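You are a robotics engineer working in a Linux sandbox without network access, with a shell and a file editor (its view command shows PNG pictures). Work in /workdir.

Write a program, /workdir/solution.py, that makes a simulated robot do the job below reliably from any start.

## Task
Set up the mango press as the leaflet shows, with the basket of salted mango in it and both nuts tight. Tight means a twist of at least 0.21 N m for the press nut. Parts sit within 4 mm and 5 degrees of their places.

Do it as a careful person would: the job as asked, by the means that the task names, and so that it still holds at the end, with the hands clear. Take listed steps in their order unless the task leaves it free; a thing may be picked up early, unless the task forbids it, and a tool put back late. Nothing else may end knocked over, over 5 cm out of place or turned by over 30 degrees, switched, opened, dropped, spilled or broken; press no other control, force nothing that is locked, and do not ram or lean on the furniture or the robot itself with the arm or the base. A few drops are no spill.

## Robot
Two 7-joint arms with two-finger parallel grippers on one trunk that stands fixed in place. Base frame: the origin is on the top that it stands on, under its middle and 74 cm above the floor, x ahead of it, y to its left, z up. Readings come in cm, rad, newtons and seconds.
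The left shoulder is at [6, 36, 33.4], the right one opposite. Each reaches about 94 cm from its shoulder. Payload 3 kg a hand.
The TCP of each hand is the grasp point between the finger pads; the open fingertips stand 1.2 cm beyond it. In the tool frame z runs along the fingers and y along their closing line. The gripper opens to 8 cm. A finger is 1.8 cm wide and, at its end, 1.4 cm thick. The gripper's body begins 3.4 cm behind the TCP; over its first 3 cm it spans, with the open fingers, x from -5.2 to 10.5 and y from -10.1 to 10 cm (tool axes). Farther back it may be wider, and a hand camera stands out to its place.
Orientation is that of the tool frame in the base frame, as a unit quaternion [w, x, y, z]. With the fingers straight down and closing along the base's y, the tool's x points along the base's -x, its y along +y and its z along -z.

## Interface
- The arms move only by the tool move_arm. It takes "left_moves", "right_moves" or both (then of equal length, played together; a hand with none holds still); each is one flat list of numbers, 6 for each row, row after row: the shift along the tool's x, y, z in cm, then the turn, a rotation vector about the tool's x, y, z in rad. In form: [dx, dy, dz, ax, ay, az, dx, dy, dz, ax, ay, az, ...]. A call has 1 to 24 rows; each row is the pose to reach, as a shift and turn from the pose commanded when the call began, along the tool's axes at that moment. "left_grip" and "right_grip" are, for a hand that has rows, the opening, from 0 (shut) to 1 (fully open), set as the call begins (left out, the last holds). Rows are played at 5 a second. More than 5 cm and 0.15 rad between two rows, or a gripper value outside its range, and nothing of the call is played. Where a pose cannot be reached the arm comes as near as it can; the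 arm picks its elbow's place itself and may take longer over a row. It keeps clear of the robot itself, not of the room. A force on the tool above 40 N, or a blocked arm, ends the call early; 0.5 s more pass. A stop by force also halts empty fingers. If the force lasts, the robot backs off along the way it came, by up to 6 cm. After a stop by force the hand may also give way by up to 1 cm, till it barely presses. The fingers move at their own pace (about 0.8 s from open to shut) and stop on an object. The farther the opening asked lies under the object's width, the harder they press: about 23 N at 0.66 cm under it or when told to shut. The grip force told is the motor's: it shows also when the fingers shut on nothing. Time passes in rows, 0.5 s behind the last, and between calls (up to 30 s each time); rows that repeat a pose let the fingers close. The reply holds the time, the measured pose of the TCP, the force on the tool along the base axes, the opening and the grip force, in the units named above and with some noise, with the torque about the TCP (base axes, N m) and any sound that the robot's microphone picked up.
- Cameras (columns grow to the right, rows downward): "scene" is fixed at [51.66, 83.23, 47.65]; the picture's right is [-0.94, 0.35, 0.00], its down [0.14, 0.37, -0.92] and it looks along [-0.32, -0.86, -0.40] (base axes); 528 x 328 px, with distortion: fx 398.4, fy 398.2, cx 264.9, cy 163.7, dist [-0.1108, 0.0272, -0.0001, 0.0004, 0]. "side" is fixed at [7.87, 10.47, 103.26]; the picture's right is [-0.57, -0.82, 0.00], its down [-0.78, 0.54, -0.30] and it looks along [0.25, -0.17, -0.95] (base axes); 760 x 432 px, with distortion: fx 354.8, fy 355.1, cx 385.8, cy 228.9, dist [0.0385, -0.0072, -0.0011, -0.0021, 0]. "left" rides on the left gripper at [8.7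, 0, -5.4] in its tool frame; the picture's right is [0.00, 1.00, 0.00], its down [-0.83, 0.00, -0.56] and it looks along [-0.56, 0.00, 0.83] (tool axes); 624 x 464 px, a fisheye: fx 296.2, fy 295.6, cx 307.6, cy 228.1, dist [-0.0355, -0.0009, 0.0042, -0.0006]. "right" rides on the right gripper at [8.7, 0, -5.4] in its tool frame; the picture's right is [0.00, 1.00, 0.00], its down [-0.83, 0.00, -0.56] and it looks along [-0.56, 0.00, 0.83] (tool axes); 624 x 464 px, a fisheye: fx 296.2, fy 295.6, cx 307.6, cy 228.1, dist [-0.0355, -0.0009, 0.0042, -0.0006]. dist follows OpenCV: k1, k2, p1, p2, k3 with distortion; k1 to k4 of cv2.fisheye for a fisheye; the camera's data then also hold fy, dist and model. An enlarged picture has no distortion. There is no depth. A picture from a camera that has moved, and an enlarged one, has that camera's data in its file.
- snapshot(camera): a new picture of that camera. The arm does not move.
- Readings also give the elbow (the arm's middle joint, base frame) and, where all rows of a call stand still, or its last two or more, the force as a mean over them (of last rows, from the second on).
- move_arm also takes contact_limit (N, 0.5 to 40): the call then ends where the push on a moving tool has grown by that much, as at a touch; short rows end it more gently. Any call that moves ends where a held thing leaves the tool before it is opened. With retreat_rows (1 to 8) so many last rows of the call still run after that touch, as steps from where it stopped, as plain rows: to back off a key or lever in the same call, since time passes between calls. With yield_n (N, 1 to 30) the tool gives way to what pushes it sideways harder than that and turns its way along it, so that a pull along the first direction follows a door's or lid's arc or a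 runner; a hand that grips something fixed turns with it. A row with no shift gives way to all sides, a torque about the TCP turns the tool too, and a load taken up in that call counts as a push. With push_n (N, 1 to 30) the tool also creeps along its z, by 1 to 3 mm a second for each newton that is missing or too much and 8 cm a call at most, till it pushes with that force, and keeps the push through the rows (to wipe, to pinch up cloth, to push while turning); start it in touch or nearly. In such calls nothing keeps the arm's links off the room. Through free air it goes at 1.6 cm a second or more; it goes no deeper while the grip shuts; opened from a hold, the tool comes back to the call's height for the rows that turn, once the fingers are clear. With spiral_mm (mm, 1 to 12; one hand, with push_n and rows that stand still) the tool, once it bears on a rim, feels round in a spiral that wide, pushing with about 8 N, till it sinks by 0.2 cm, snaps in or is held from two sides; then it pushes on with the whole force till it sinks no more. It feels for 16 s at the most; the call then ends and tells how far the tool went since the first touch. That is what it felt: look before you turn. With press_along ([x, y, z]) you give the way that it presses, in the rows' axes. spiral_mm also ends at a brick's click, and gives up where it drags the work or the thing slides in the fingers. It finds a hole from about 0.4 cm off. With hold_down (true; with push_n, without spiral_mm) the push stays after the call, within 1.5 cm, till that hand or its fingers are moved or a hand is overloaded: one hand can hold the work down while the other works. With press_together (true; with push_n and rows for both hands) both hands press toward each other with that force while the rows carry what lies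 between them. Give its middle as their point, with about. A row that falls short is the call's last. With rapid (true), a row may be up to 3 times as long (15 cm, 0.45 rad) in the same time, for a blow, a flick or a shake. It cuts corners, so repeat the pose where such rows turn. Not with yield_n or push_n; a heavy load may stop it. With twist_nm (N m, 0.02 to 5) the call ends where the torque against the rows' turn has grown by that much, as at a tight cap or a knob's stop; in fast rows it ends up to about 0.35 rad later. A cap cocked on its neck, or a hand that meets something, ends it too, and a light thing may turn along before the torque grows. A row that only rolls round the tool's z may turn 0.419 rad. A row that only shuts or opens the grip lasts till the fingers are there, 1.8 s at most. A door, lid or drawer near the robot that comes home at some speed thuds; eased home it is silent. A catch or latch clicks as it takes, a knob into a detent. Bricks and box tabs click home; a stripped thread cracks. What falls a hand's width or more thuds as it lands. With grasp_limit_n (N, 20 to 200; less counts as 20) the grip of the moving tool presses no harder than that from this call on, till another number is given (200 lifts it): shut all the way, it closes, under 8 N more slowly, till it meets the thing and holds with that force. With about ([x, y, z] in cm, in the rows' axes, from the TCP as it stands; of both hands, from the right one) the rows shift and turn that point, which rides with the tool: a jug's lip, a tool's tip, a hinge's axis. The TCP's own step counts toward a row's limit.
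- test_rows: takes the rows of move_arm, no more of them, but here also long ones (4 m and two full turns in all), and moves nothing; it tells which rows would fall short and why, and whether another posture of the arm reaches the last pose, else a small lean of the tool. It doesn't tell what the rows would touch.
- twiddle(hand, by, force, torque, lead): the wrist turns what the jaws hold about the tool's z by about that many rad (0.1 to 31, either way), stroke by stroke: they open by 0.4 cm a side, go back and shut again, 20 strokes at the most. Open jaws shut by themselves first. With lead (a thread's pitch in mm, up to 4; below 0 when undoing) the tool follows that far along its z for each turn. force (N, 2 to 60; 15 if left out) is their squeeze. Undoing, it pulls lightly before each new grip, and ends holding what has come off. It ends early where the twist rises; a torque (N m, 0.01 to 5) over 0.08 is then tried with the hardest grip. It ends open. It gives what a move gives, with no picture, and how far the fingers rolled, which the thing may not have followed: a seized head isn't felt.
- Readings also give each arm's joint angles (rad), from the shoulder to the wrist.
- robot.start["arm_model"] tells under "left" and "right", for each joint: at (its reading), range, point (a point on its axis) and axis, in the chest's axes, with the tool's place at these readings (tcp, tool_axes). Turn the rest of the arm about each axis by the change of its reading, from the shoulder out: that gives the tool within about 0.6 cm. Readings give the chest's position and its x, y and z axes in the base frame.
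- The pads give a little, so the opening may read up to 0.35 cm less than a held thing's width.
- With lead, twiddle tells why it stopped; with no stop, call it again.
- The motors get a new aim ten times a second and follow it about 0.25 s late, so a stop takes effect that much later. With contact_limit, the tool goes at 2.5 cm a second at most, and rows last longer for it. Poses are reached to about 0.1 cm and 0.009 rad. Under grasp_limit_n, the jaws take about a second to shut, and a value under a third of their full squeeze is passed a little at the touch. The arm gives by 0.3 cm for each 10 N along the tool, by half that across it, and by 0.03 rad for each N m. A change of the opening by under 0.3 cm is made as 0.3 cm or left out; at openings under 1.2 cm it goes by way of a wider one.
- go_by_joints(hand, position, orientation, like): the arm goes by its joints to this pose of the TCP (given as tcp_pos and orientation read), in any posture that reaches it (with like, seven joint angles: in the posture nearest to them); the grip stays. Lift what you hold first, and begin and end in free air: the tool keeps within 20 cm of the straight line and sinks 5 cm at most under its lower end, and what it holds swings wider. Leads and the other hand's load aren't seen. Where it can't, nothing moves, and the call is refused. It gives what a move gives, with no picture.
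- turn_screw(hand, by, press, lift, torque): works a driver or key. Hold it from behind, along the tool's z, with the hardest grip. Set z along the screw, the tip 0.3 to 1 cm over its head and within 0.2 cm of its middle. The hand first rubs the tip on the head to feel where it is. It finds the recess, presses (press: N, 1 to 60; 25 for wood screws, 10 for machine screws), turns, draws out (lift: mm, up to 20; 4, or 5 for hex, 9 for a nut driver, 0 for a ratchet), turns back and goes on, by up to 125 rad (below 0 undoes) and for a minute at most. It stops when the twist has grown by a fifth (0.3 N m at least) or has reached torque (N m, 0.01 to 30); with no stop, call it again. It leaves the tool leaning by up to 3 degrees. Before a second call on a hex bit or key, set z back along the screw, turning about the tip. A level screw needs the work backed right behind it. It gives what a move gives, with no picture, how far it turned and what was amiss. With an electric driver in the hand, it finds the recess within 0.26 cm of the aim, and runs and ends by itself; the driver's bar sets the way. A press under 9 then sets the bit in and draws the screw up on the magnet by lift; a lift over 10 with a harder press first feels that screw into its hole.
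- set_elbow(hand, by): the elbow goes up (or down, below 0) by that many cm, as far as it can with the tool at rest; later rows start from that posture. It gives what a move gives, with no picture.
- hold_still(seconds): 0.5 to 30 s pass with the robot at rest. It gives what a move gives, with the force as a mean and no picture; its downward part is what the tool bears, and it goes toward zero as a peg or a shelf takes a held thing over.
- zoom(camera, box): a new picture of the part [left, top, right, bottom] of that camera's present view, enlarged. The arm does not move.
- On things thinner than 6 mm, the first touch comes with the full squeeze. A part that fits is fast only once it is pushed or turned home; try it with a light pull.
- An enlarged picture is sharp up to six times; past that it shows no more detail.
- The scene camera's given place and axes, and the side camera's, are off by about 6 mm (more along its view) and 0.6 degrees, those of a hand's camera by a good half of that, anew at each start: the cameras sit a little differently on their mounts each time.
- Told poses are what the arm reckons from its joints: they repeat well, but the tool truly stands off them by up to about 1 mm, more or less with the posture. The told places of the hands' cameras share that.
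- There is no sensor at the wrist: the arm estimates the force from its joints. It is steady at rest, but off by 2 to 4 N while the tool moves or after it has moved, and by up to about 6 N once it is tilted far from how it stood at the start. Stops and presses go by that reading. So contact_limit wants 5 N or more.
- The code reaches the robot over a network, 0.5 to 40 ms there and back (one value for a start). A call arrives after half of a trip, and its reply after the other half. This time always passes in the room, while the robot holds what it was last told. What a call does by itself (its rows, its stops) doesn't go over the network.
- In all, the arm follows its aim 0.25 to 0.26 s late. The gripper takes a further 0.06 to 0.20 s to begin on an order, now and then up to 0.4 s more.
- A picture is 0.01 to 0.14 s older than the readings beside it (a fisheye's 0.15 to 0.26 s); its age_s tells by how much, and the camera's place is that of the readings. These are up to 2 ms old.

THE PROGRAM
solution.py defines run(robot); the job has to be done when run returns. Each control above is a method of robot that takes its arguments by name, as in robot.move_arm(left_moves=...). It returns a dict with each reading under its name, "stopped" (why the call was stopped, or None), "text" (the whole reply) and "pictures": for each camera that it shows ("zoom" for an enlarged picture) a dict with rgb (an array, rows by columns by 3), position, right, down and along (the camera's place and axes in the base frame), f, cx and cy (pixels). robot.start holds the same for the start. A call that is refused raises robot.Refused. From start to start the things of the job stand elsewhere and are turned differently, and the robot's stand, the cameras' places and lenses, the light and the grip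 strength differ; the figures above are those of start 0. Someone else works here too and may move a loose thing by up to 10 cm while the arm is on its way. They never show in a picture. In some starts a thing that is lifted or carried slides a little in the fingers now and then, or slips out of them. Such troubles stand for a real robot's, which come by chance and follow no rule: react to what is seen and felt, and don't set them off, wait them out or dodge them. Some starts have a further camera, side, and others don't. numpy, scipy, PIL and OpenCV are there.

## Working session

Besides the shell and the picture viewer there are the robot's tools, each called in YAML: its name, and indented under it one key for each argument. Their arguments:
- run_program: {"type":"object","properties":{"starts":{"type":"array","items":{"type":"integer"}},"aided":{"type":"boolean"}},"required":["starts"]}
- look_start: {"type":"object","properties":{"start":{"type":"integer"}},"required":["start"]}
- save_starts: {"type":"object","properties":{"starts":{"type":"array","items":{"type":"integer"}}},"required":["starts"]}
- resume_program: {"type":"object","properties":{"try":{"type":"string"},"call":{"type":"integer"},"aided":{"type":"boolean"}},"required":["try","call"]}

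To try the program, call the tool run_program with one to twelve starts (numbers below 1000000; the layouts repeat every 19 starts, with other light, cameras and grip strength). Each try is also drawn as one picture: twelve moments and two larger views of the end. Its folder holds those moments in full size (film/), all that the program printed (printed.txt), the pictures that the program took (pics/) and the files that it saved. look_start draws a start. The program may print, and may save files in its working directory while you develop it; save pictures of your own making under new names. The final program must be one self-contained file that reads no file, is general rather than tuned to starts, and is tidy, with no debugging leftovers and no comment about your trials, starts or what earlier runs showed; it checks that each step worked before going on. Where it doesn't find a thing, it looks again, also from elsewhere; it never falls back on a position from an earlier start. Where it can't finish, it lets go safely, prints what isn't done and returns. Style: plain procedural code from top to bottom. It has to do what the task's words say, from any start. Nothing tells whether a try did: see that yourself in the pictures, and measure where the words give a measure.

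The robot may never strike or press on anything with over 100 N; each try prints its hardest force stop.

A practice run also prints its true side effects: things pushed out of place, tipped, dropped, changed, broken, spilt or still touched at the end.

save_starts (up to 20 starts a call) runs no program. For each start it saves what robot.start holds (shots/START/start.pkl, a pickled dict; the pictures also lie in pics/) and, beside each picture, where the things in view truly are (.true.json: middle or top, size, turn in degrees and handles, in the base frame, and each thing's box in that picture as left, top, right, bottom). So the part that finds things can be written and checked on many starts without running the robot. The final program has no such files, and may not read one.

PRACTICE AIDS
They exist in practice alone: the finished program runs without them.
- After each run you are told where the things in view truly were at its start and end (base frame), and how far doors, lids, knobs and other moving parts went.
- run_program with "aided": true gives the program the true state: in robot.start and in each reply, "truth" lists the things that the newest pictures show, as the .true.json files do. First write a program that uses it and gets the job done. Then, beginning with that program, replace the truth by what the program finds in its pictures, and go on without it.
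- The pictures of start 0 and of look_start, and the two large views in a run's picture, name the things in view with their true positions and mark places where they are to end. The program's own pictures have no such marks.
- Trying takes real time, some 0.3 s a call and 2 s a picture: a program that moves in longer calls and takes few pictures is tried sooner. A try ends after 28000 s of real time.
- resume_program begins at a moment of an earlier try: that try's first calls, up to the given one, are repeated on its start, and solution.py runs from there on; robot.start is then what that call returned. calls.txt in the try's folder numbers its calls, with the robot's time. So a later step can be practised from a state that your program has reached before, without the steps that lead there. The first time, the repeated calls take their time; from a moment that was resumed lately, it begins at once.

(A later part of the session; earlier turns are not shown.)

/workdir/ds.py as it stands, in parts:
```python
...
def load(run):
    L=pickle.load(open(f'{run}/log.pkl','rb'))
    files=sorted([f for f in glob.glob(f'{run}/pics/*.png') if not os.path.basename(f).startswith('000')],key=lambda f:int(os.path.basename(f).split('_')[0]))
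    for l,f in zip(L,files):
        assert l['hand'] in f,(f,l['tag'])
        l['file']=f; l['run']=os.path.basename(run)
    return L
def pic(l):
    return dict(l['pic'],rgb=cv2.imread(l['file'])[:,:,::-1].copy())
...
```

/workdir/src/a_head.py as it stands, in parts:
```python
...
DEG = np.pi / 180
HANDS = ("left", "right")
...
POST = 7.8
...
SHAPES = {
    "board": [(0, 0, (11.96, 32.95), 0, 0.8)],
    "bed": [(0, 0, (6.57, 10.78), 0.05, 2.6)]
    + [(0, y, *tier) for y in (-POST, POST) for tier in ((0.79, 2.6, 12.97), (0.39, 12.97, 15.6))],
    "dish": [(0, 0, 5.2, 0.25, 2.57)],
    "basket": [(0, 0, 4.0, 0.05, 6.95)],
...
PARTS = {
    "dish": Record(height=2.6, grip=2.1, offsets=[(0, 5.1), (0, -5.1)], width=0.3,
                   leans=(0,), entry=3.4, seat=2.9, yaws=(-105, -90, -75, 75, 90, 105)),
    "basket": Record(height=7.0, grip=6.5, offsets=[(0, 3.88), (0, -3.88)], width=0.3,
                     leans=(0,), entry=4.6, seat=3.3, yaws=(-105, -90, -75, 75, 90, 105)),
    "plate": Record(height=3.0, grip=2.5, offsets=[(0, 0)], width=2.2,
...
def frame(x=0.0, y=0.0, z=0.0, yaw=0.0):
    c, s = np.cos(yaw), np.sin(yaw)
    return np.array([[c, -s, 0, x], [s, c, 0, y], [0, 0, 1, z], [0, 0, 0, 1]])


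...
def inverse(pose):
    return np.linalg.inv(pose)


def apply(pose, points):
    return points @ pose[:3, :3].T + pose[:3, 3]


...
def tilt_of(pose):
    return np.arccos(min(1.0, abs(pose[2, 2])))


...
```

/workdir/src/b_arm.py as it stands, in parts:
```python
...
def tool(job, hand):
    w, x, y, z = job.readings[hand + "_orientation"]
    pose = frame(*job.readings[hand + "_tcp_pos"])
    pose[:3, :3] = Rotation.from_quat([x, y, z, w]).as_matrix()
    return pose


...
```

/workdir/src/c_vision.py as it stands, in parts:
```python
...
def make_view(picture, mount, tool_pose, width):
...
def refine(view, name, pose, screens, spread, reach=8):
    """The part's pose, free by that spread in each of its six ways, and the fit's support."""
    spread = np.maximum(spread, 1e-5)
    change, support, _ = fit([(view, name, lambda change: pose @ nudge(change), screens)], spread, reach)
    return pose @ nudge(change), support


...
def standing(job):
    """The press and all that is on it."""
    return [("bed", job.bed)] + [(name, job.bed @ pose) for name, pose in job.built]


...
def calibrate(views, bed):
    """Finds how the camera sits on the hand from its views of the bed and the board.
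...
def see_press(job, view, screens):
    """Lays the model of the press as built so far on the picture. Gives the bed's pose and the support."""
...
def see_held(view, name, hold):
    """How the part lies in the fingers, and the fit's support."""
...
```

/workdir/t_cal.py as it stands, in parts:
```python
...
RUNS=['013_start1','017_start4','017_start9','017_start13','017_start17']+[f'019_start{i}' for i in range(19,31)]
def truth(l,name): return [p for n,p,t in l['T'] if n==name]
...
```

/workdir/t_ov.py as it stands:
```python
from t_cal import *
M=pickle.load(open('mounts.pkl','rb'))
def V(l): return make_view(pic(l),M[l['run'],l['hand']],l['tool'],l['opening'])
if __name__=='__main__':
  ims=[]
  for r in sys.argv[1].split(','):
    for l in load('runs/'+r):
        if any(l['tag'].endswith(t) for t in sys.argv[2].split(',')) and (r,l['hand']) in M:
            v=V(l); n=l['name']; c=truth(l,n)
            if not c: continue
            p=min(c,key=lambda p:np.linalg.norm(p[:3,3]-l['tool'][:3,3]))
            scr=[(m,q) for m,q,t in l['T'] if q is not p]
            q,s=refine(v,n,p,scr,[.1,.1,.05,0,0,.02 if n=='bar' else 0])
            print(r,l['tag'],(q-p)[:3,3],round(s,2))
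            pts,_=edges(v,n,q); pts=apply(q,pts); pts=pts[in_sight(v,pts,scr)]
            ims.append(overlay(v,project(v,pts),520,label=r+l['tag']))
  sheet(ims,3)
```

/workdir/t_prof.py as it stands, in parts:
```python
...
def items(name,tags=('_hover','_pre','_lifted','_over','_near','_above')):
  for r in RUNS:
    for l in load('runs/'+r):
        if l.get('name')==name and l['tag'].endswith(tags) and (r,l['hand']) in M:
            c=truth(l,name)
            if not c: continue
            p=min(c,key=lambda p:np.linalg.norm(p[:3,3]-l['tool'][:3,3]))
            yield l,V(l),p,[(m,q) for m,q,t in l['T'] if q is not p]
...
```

View /workdir/m.png

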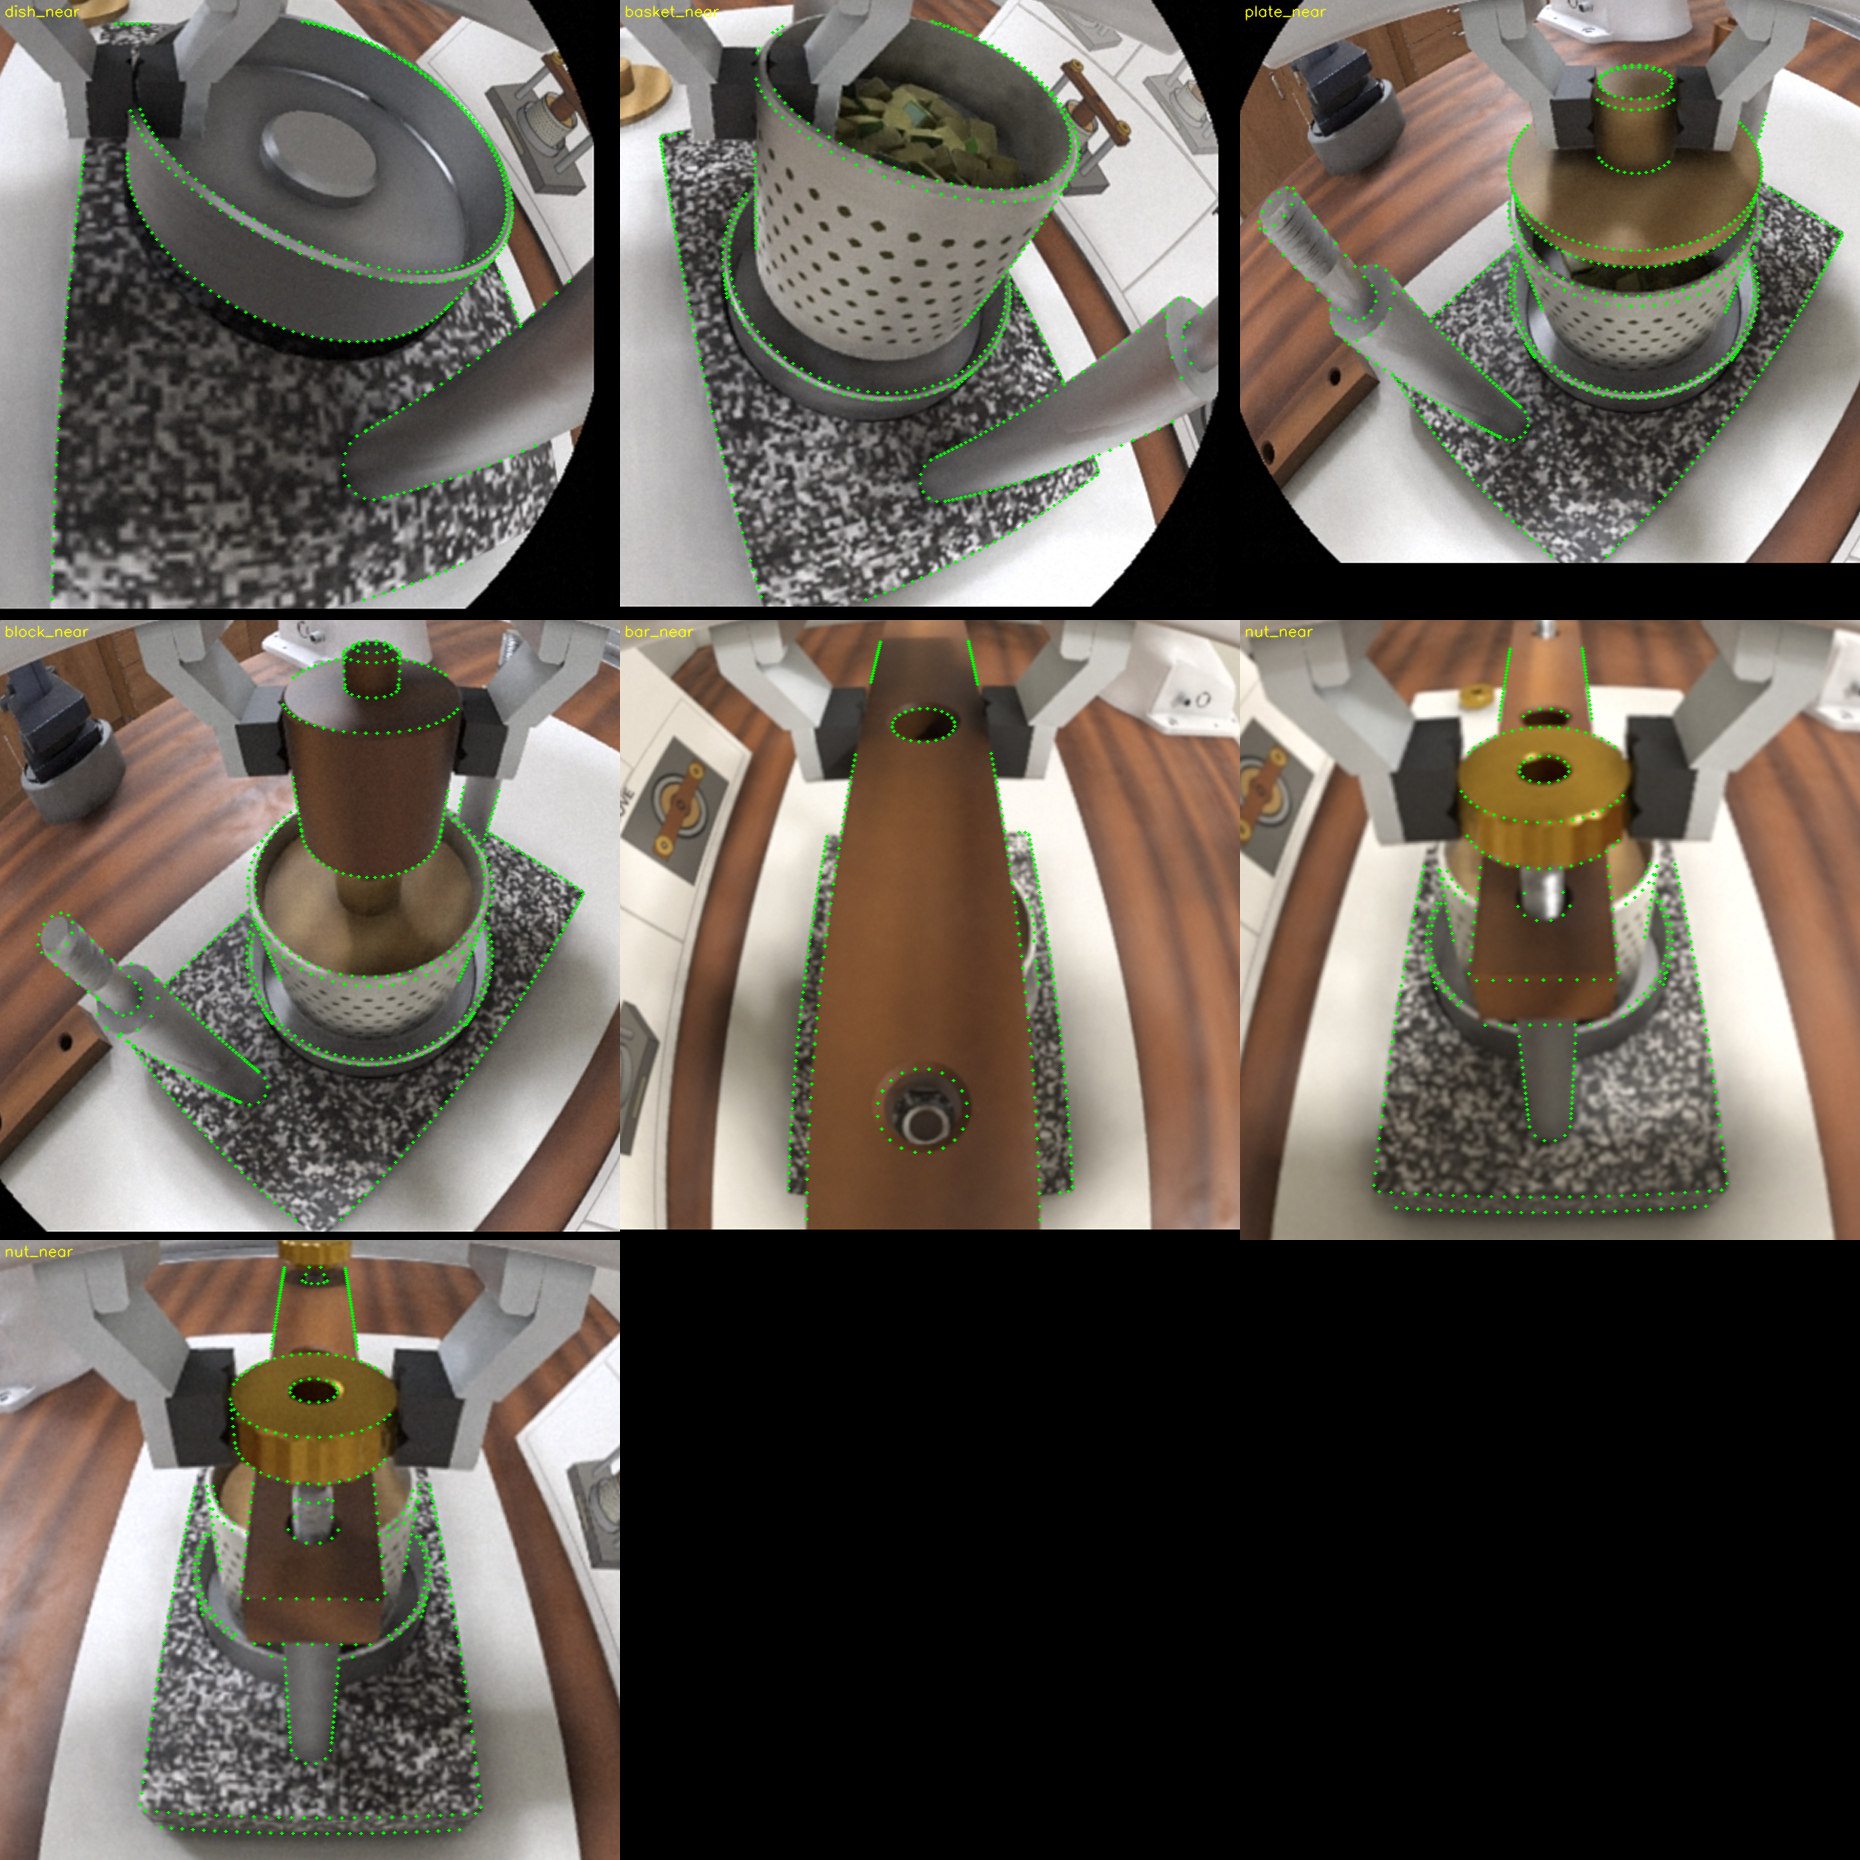

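```bash
cd /workdir && cat > t_bias.py <<'E'
from t_cal import *
data={r:load('runs/'+r) for r in RUNS[:5]}
def put(D):
    SHAPES['board']=[(0,0,(D['bx'],D['by']),0,.8)]
    SHAPES['bed']=[(0,0,(D['hx'],D['hy']),0.05,2.6)]+[(0,y,*t) for y in(-POST,POST) for t in((D['r1'],2.6,12.97),(D['r2'],12.97,15.6))]
for D in (dict(bx=11.96,by=32.95,hx=6.57,hy=10.78,r1=.79,r2=.39),dict(bx=12.,by=33.,hx=6.6,hy=10.8,r1=.8,r2=.4),dict(bx=12.,by=33.,hx=6.57,hy=10.78,r1=.8,r2=.39)):
  put(D); R={}; rng=np.random.default_rng(1)
  for r,L in data.items():
    for h in HANDS:
        S=[l for l in L if l['tag'] in('survey','calib') and l['hand']==h]
        if len(S)<3: continue
        m=calibrate([make_view(pic(l),np.eye(4),l['tool'],l['opening']) for l in S],truth(S[0],'bed')[0])[0]
        for l in L:
            if l['hand']!=h or not l['tag'].endswith(('_near','_over')): continue
            v=make_view(pic(l),m,l['tool'],l['opening']); n=l['name']; c=truth(l,n)
            if not c or not truth(l,'bed'): continue
            p=min(c,key=lambda p:np.linalg.norm(p[:3,3]-l['tool'][:3,3])); bed=truth(l,'bed')[0]
            job=Record(bed=bed@frame(*rng.normal(size=2)*.1),built=l['built'])
            hh,s=see_held(v,n,l['hold']); q=v.tool@hh
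            b,sb=see_press(job,v,[(n,q)]); Rt=v.tool[:3,:3].T
            e=Rt@(q-p)[:3,3]; off=np.array([0,0,PARTS[n].entry-.8]) 
            if n=='nut': off[1]=np.sign(p[1,3]-bed[1,3])*POST
            eb=Rt@(apply(b,off)-apply(bed,off)); R.setdefault(l['tag'],[]).append(np.r_[e,eb,e-eb])
  print(D)
  for t,a in R.items(): a=np.array(a); print('  ',t.ljust(12),len(a),'held',a.mean(0)[:3].round(2),'press',a.mean(0)[3:6].round(2),'rel',a.mean(0)[6:].round(2),'sd',a.std(0)[6:].round(2))
  a=np.vstack(list(R.values())); print('   all',a.mean(0).round(3),a.std(0)[6:].round(3))
E
python3 t_bias.py
```

```text
{'bx': 11.96, 'by': 32.95, 'hx': 6.57, 'hy': 10.78, 'r1': 0.79, 'r2': 0.39}
   dish_over    4 held [-0.03 -0.04  0.09] press [-0.01 -0.06 -0.02] rel [-0.02  0.02  0.11] sd [0.03 0.02 0.06]
   dish_near    4 held [-0.03 -0.04  0.1 ] press [-0.02 -0.03 -0.09] rel [-0.01 -0.    0.18] sd [0.04 0.02 0.02]
   basket_over  5 held [-0.03 -0.07 -0.02] press [ 0.02 -0.06 -0.01] rel [-0.05 -0.01 -0.01] sd [0.06 0.02 0.02]
   basket_near  5 held [-0.02 -0.07 -0.01] press [ 0.02 -0.06 -0.01] rel [-0.04 -0.    0.  ] sd [0.03 0.04 0.06]
   plate_over   2 held [-0.03 -0.06  0.01] press [ 0.06 -0.03 -0.03] rel [-0.09 -0.03  0.03] sd [0.01 0.02 0.02]
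   plate_near   2 held [-0.04 -0.02  0.  ] press [ 0.06 -0.02  0.  ] rel [-0.09  0.01  0.  ] sd [0.01 0.01 0.05]
   block_over   2 held [-0.04 -0.01  0.04] press [ 0.06 -0.03 -0.04] rel [-0.1   0.01  0.08] sd [0.02 0.04 0.05]
   block_near   2 held [-0.02  0.    0.07] press [ 0.06 -0.03 -0.02] rel [-0.07  0.04  0.09] sd [0.02 0.   0.  ]
   bar_over     3 held [-0.   -0.03  0.06] press [-0.05 -0.01 -0.  ] rel [ 0.05 -0.02  0.06] sd [0.11 0.07 0.03]
   bar_near     3 held [ 0.03 -0.04  0.06] press [ 0.02 -0.02 -0.02] rel [ 0.01 -0.02  0.08] sd [0.05 0.05 0.05]
   nut_over     5 held [-0.05 -0.06  0.02] press [ 0.04 -0.07  0.02] rel [-0.09  0.01  0.  ] sd [0.11 0.06 0.06]
   nut_near     5 held [-0.06 -0.05  0.02] press [ 0.02 -0.07  0.05] rel [-0.08  0.02 -0.02] sd [0.06 0.04 0.07]
   all [-0.029 -0.045  0.033  0.018 -0.047 -0.011 -0.047  0.002  0.044] [0.075 0.044 0.078]
{'bx': 12.0, 'by': 33.0, 'hx': 6.6, 'hy': 10.8, 'r1': 0.8, 'r2': 0.4}
   dish_over    4 held [-0.01 -0.04  0.01] press [ 0.01 -0.06 -0.03] rel [-0.02  0.02  0.04] sd [0.03 0.04 0.05]
   dish_near    4 held [-0.01 -0.04  0.02] press [-0.   -0.03 -0.12] rel [-0.01 -0.01  0.14] sd [0.04 0.02 0.03]
   basket_over  5 held [-0.01 -0.06 -0.1 ] press [ 0.03 -0.04 -0.01] rel [-0.04 -0.02 -0.09] sd [0.06 0.02 0.02]
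   basket_near  5 held [-0.   -0.06 -0.09] press [ 0.03 -0.05 -0.04] rel [-0.03 -0.01 -0.05] sd [0.03 0.05 0.06]
   plate_over   2 held [-0.01 -0.08 -0.07] press [ 0.07 -0.04 -0.04] rel [-0.08 -0.04 -0.03] sd [0.01 0.02 0.03]
   plate_near   2 held [-0.02 -0.04 -0.07] press [ 0.06 -0.03 -0.01] rel [-0.08 -0.01 -0.06] sd [0.01 0.01 0.09]
   block_over   2 held [-0.01 -0.03 -0.03] press [ 0.07 -0.04 -0.08] rel [-0.08  0.01  0.05] sd [0.02 0.04 0.05]
   block_near   2 held [ 0.   -0.02 -0.  ] press [ 0.06 -0.04 -0.07] rel [-0.06  0.03  0.06] sd [0.02 0.   0.01]
   bar_over     3 held [ 0.02 -0.   -0.02] press [-0.05  0.   -0.  ] rel [ 0.06 -0.01 -0.01] sd [0.11 0.06 0.03]
   bar_near     3 held [ 0.05 -0.02 -0.02] press [ 0.02 -0.01 -0.02] rel [ 0.03 -0.01 -0.01] sd [0.04 0.05 0.05]
   nut_over     5 held [-0.04 -0.05 -0.05] press [ 0.03 -0.06 -0.01] rel [-0.07  0.02 -0.04] sd [0.1  0.06 0.05]
   nut_near     5 held [-0.04 -0.03 -0.05] press [ 0.02 -0.06  0.01] rel [-0.06  0.02 -0.07] sd [0.05 0.04 0.06]
   all [-0.011 -0.041 -0.043  0.024 -0.042 -0.032 -0.036  0.    -0.011] [0.069 0.044 0.082]
{'bx': 12.0, 'by': 33.0, 'hx': 6.57, 'hy': 10.78, 'r1': 0.8, 'r2': 0.39}
   dish_over    4 held [-0.01 -0.04  0.02] press [ 0.01 -0.06 -0.06] rel [-0.03  0.02  0.07] sd [0.03 0.02 0.06]
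   dish_near    4 held [-0.01 -0.04  0.03] press [ 0.   -0.03 -0.15] rel [-0.02 -0.01  0.18] sd [0.04 0.02 0.02]
   basket_over  5 held [-0.01 -0.07 -0.1 ] press [ 0.04 -0.06 -0.03] rel [-0.05 -0.01 -0.07] sd [0.06 0.03 0.02]
   basket_near  5 held [-0.   -0.06 -0.08] press [ 0.04 -0.06 -0.06] rel [-0.04 -0.   -0.02] sd [0.03 0.04 0.06]
   plate_over   2 held [-0.01 -0.08 -0.06] press [ 0.08 -0.04 -0.07] rel [-0.09 -0.04  0.  ] sd [0.01 0.02 0.02]
   plate_near   2 held [-0.02 -0.04 -0.07] press [ 0.07 -0.03 -0.05] rel [-0.09 -0.   -0.02] sd [0.01 0.01 0.06]
   block_over   2 held [-0.01 -0.03 -0.03] press [ 0.08 -0.04 -0.09] rel [-0.09  0.01  0.07] sd [0.02 0.04 0.05]
   block_near   2 held [-0.   -0.01  0.  ] press [ 0.07 -0.05 -0.08] rel [-0.07  0.03  0.08] sd [0.02 0.   0.  ]
   bar_over     3 held [ 0.01 -0.01 -0.01] press [-0.04 -0.   -0.01] rel [ 0.06 -0.01 -0.  ] sd [0.11 0.08 0.04]
   bar_near     3 held [ 0.04 -0.02 -0.02] press [ 0.04  0.   -0.04] rel [ 0.01 -0.02  0.02] sd [0.03 0.07 0.08]
   nut_over     5 held [-0.05 -0.05 -0.05] press [ 0.04 -0.06 -0.03] rel [-0.09  0.01 -0.01] sd [0.11 0.06 0.05]
   nut_near     5 held [-0.04 -0.04 -0.05] press [ 0.03 -0.06 -0.  ] rel [-0.07  0.02 -0.05] sd [0.06 0.05 0.07]
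   all [-0.013 -0.043 -0.039  0.032 -0.045 -0.053 -0.046  0.002  0.014] [0.072 0.046 0.086]
```

```bash
cd /workdir && python3 - <<'E'
p='src/a_head.py'; s=open(p).read()
s=s.replace('(11.96, 32.95)','(12.0, 33.0)').replace('(6.57, 10.78), 0.05','(6.6, 10.8), 0.05').replace('((0.79, 2.6, 12.97), (0.39, 12.97, 15.6))','((0.8, 2.6, 12.97), (0.4, 12.97, 15.6))')
open(p,'w').write(s)
E
python3 t_cal.py >/dev/null
cat > t_set.py <<'E'
from t_ov import *
order=['dish','basket','plate','block','bar','nut','nut']
for r in RUNS[:5]:
  for l in load('runs/'+r):
    if not l['tag'].endswith('_set') or (r,l['hand']) not in M: continue
    v=V(l); n,seat=l['built'][-1]; bed=(truth(l,'bed') or [l['bed']])[0]
    job=Record(bed=bed,built=l['built'][:-1]); job.bed,sb=see_press(job,v,[(n,bed@seat)])
    o=[]
    def chk(n,seat):
        p,s=refine(v,n,job.bed@seat,standing(job),[.1,.1,.2,.02,.02,.01]); e=inverse(job.bed@seat)@p
        return f"{n} {e[:3,3].round(2)} {tilt_of(e)/DEG:.1f} s{s:.2f}"
    o.append(chk(n,seat)); k=len(l['built'])
    if n=='nut': o.append('LOW '+chk(n,frame(z=-.7)@seat))
    if k<6:
        job.built=l['built']; m=order[k]; o.append('ABSENT '+chk(m,frame(0,POST if m=='nut' else 0,PARTS[m].seat-.8,np.pi/2)))
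    print(r[4:],round(sb,2),' | '.join(o))
E
python3 t_set.py; grep -ih -m3 "twist at the wrist" runs/00[678]*/printed.txt | cut -c1-700
```

```text
start1 0.64 dish [-0.02  0.01 -0.12] 0.6 s0.69 | ABSENT basket [ 0.06  0.08 -0.01] 1.5 s0.19
start1 0.55 basket [-0.    0.03  0.02] 0.2 s0.56 | ABSENT plate [-0.09 -0.04 -0.2 ] 0.7 s0.21
start1 0.54 plate [-0.01  0.   -0.02] 0.1 s0.69 | ABSENT block [ 0.01 -0.03 -0.02] 0.3 s0.16
start1 0.56 block [-0.02 -0.01 -0.1 ] 0.4 s0.59 | ABSENT bar [-0.14 -0.03 -0.09] 0.9 s0.13
start4 0.65 dish [-0.05 -0.   -0.11] 0.5 s0.69 | ABSENT basket [ 0.04 -0.02  0.09] 0.9 s0.15
start4 0.62 basket [-0.01  0.13 -0.02] 0.4 s0.59 | ABSENT plate [-0.08 -0.1   0.02] 0.8 s0.23
start4 0.52 plate [-0.01  0.02 -0.03] 0.2 s0.52 | ABSENT block [ 0.04 -0.02  0.06] 0.3 s0.17
start4 0.53 block [ 0.05 -0.05 -0.16] 1.2 s0.59 | ABSENT bar [0.01 0.12 0.47] 0.0 s0.40
start4 0.57 bar [ 0.08 -0.01 -0.13] 0.5 s0.76 | ABSENT nut [ 0.07  0.01 -0.14] 0.3 s0.23
start4 0.52 nut [-0.   -0.02  0.04] 0.3 s0.73 | LOW nut [ 0.04  0.03 -0.19] 0.3 s0.41
start4 0.59 nut [ 0.01  0.02 -0.  ] 1.0 s0.65 | LOW nut [-0.05 -0.08  0.52] 0.5 s0.59
start9 0.67 dish [-0.03 -0.07 -0.11] 0.4 s0.68 | ABSENT basket [ 0.02  0.11 -0.21] 1.3 s0.21
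start9 0.66 basket [ 0.03 -0.09  0.02] 0.6 s0.63 | ABSENT plate [ 0.05  0.06 -0.17] 0.5 s0.20
start9 0.59 bar [ 0.02 -0.01 -0.09] 0.4 s0.81 | ABSENT nut [ 0.03 -0.13 -0.02] 0.3 s0.18
start9 0.54 nut [ 0.03 -0.02  0.06] 0.5 s0.72 | LOW nut [-0.01 -0.08  0.62] 0.1 s0.64
start13 0.71 basket [-0.08 -0.07  0.01] 0.2 s0.64 | ABSENT plate [-0.11 -0.    0.26] 0.8 s0.28
start13 0.65 bar [-0.01  0.05 -0.1 ] 0.3 s0.80 | ABSENT nut [ 0.06 -0.07 -0.14] 0.3 s0.24
start13 0.61 nut [ 0.03 -0.06  0.03] 0.6 s0.70 | LOW nut [ 0.04  0.04 -0.18] 0.4 s0.30
start13 0.6 nut [ 0.1  -0.04 -0.05] 0.3 s0.68 | LOW nut [ 0.08 -0.08  0.51] 0.5 s0.65
start17 0.65 dish [-0.12 -0.06 -0.1 ] 0.6 s0.70 | ABSENT basket [ 0.05  0.01 -0.01] 0.9 s0.19
start17 0.65 basket [ 0.04 -0.1   0.02] 0.5 s0.63 | ABSENT plate [-0.03  0.11 -0.04] 0.7 s0.21
    [32.95, 10.94, 16.71] [-0.002, 0.602, 0.798, 0.002] 4.51 [1.0, -0.2, -0.4] [-0.12, 0.05, -0.06] 293.1 ['fingers rolled: 0.035', 'strokes: 2', 'stopped: the twist at the wrist rose to the torque asked for'] ['stopped', 'text', 'fingers rolled', 'strokes', 'truth', 'pictures']
```

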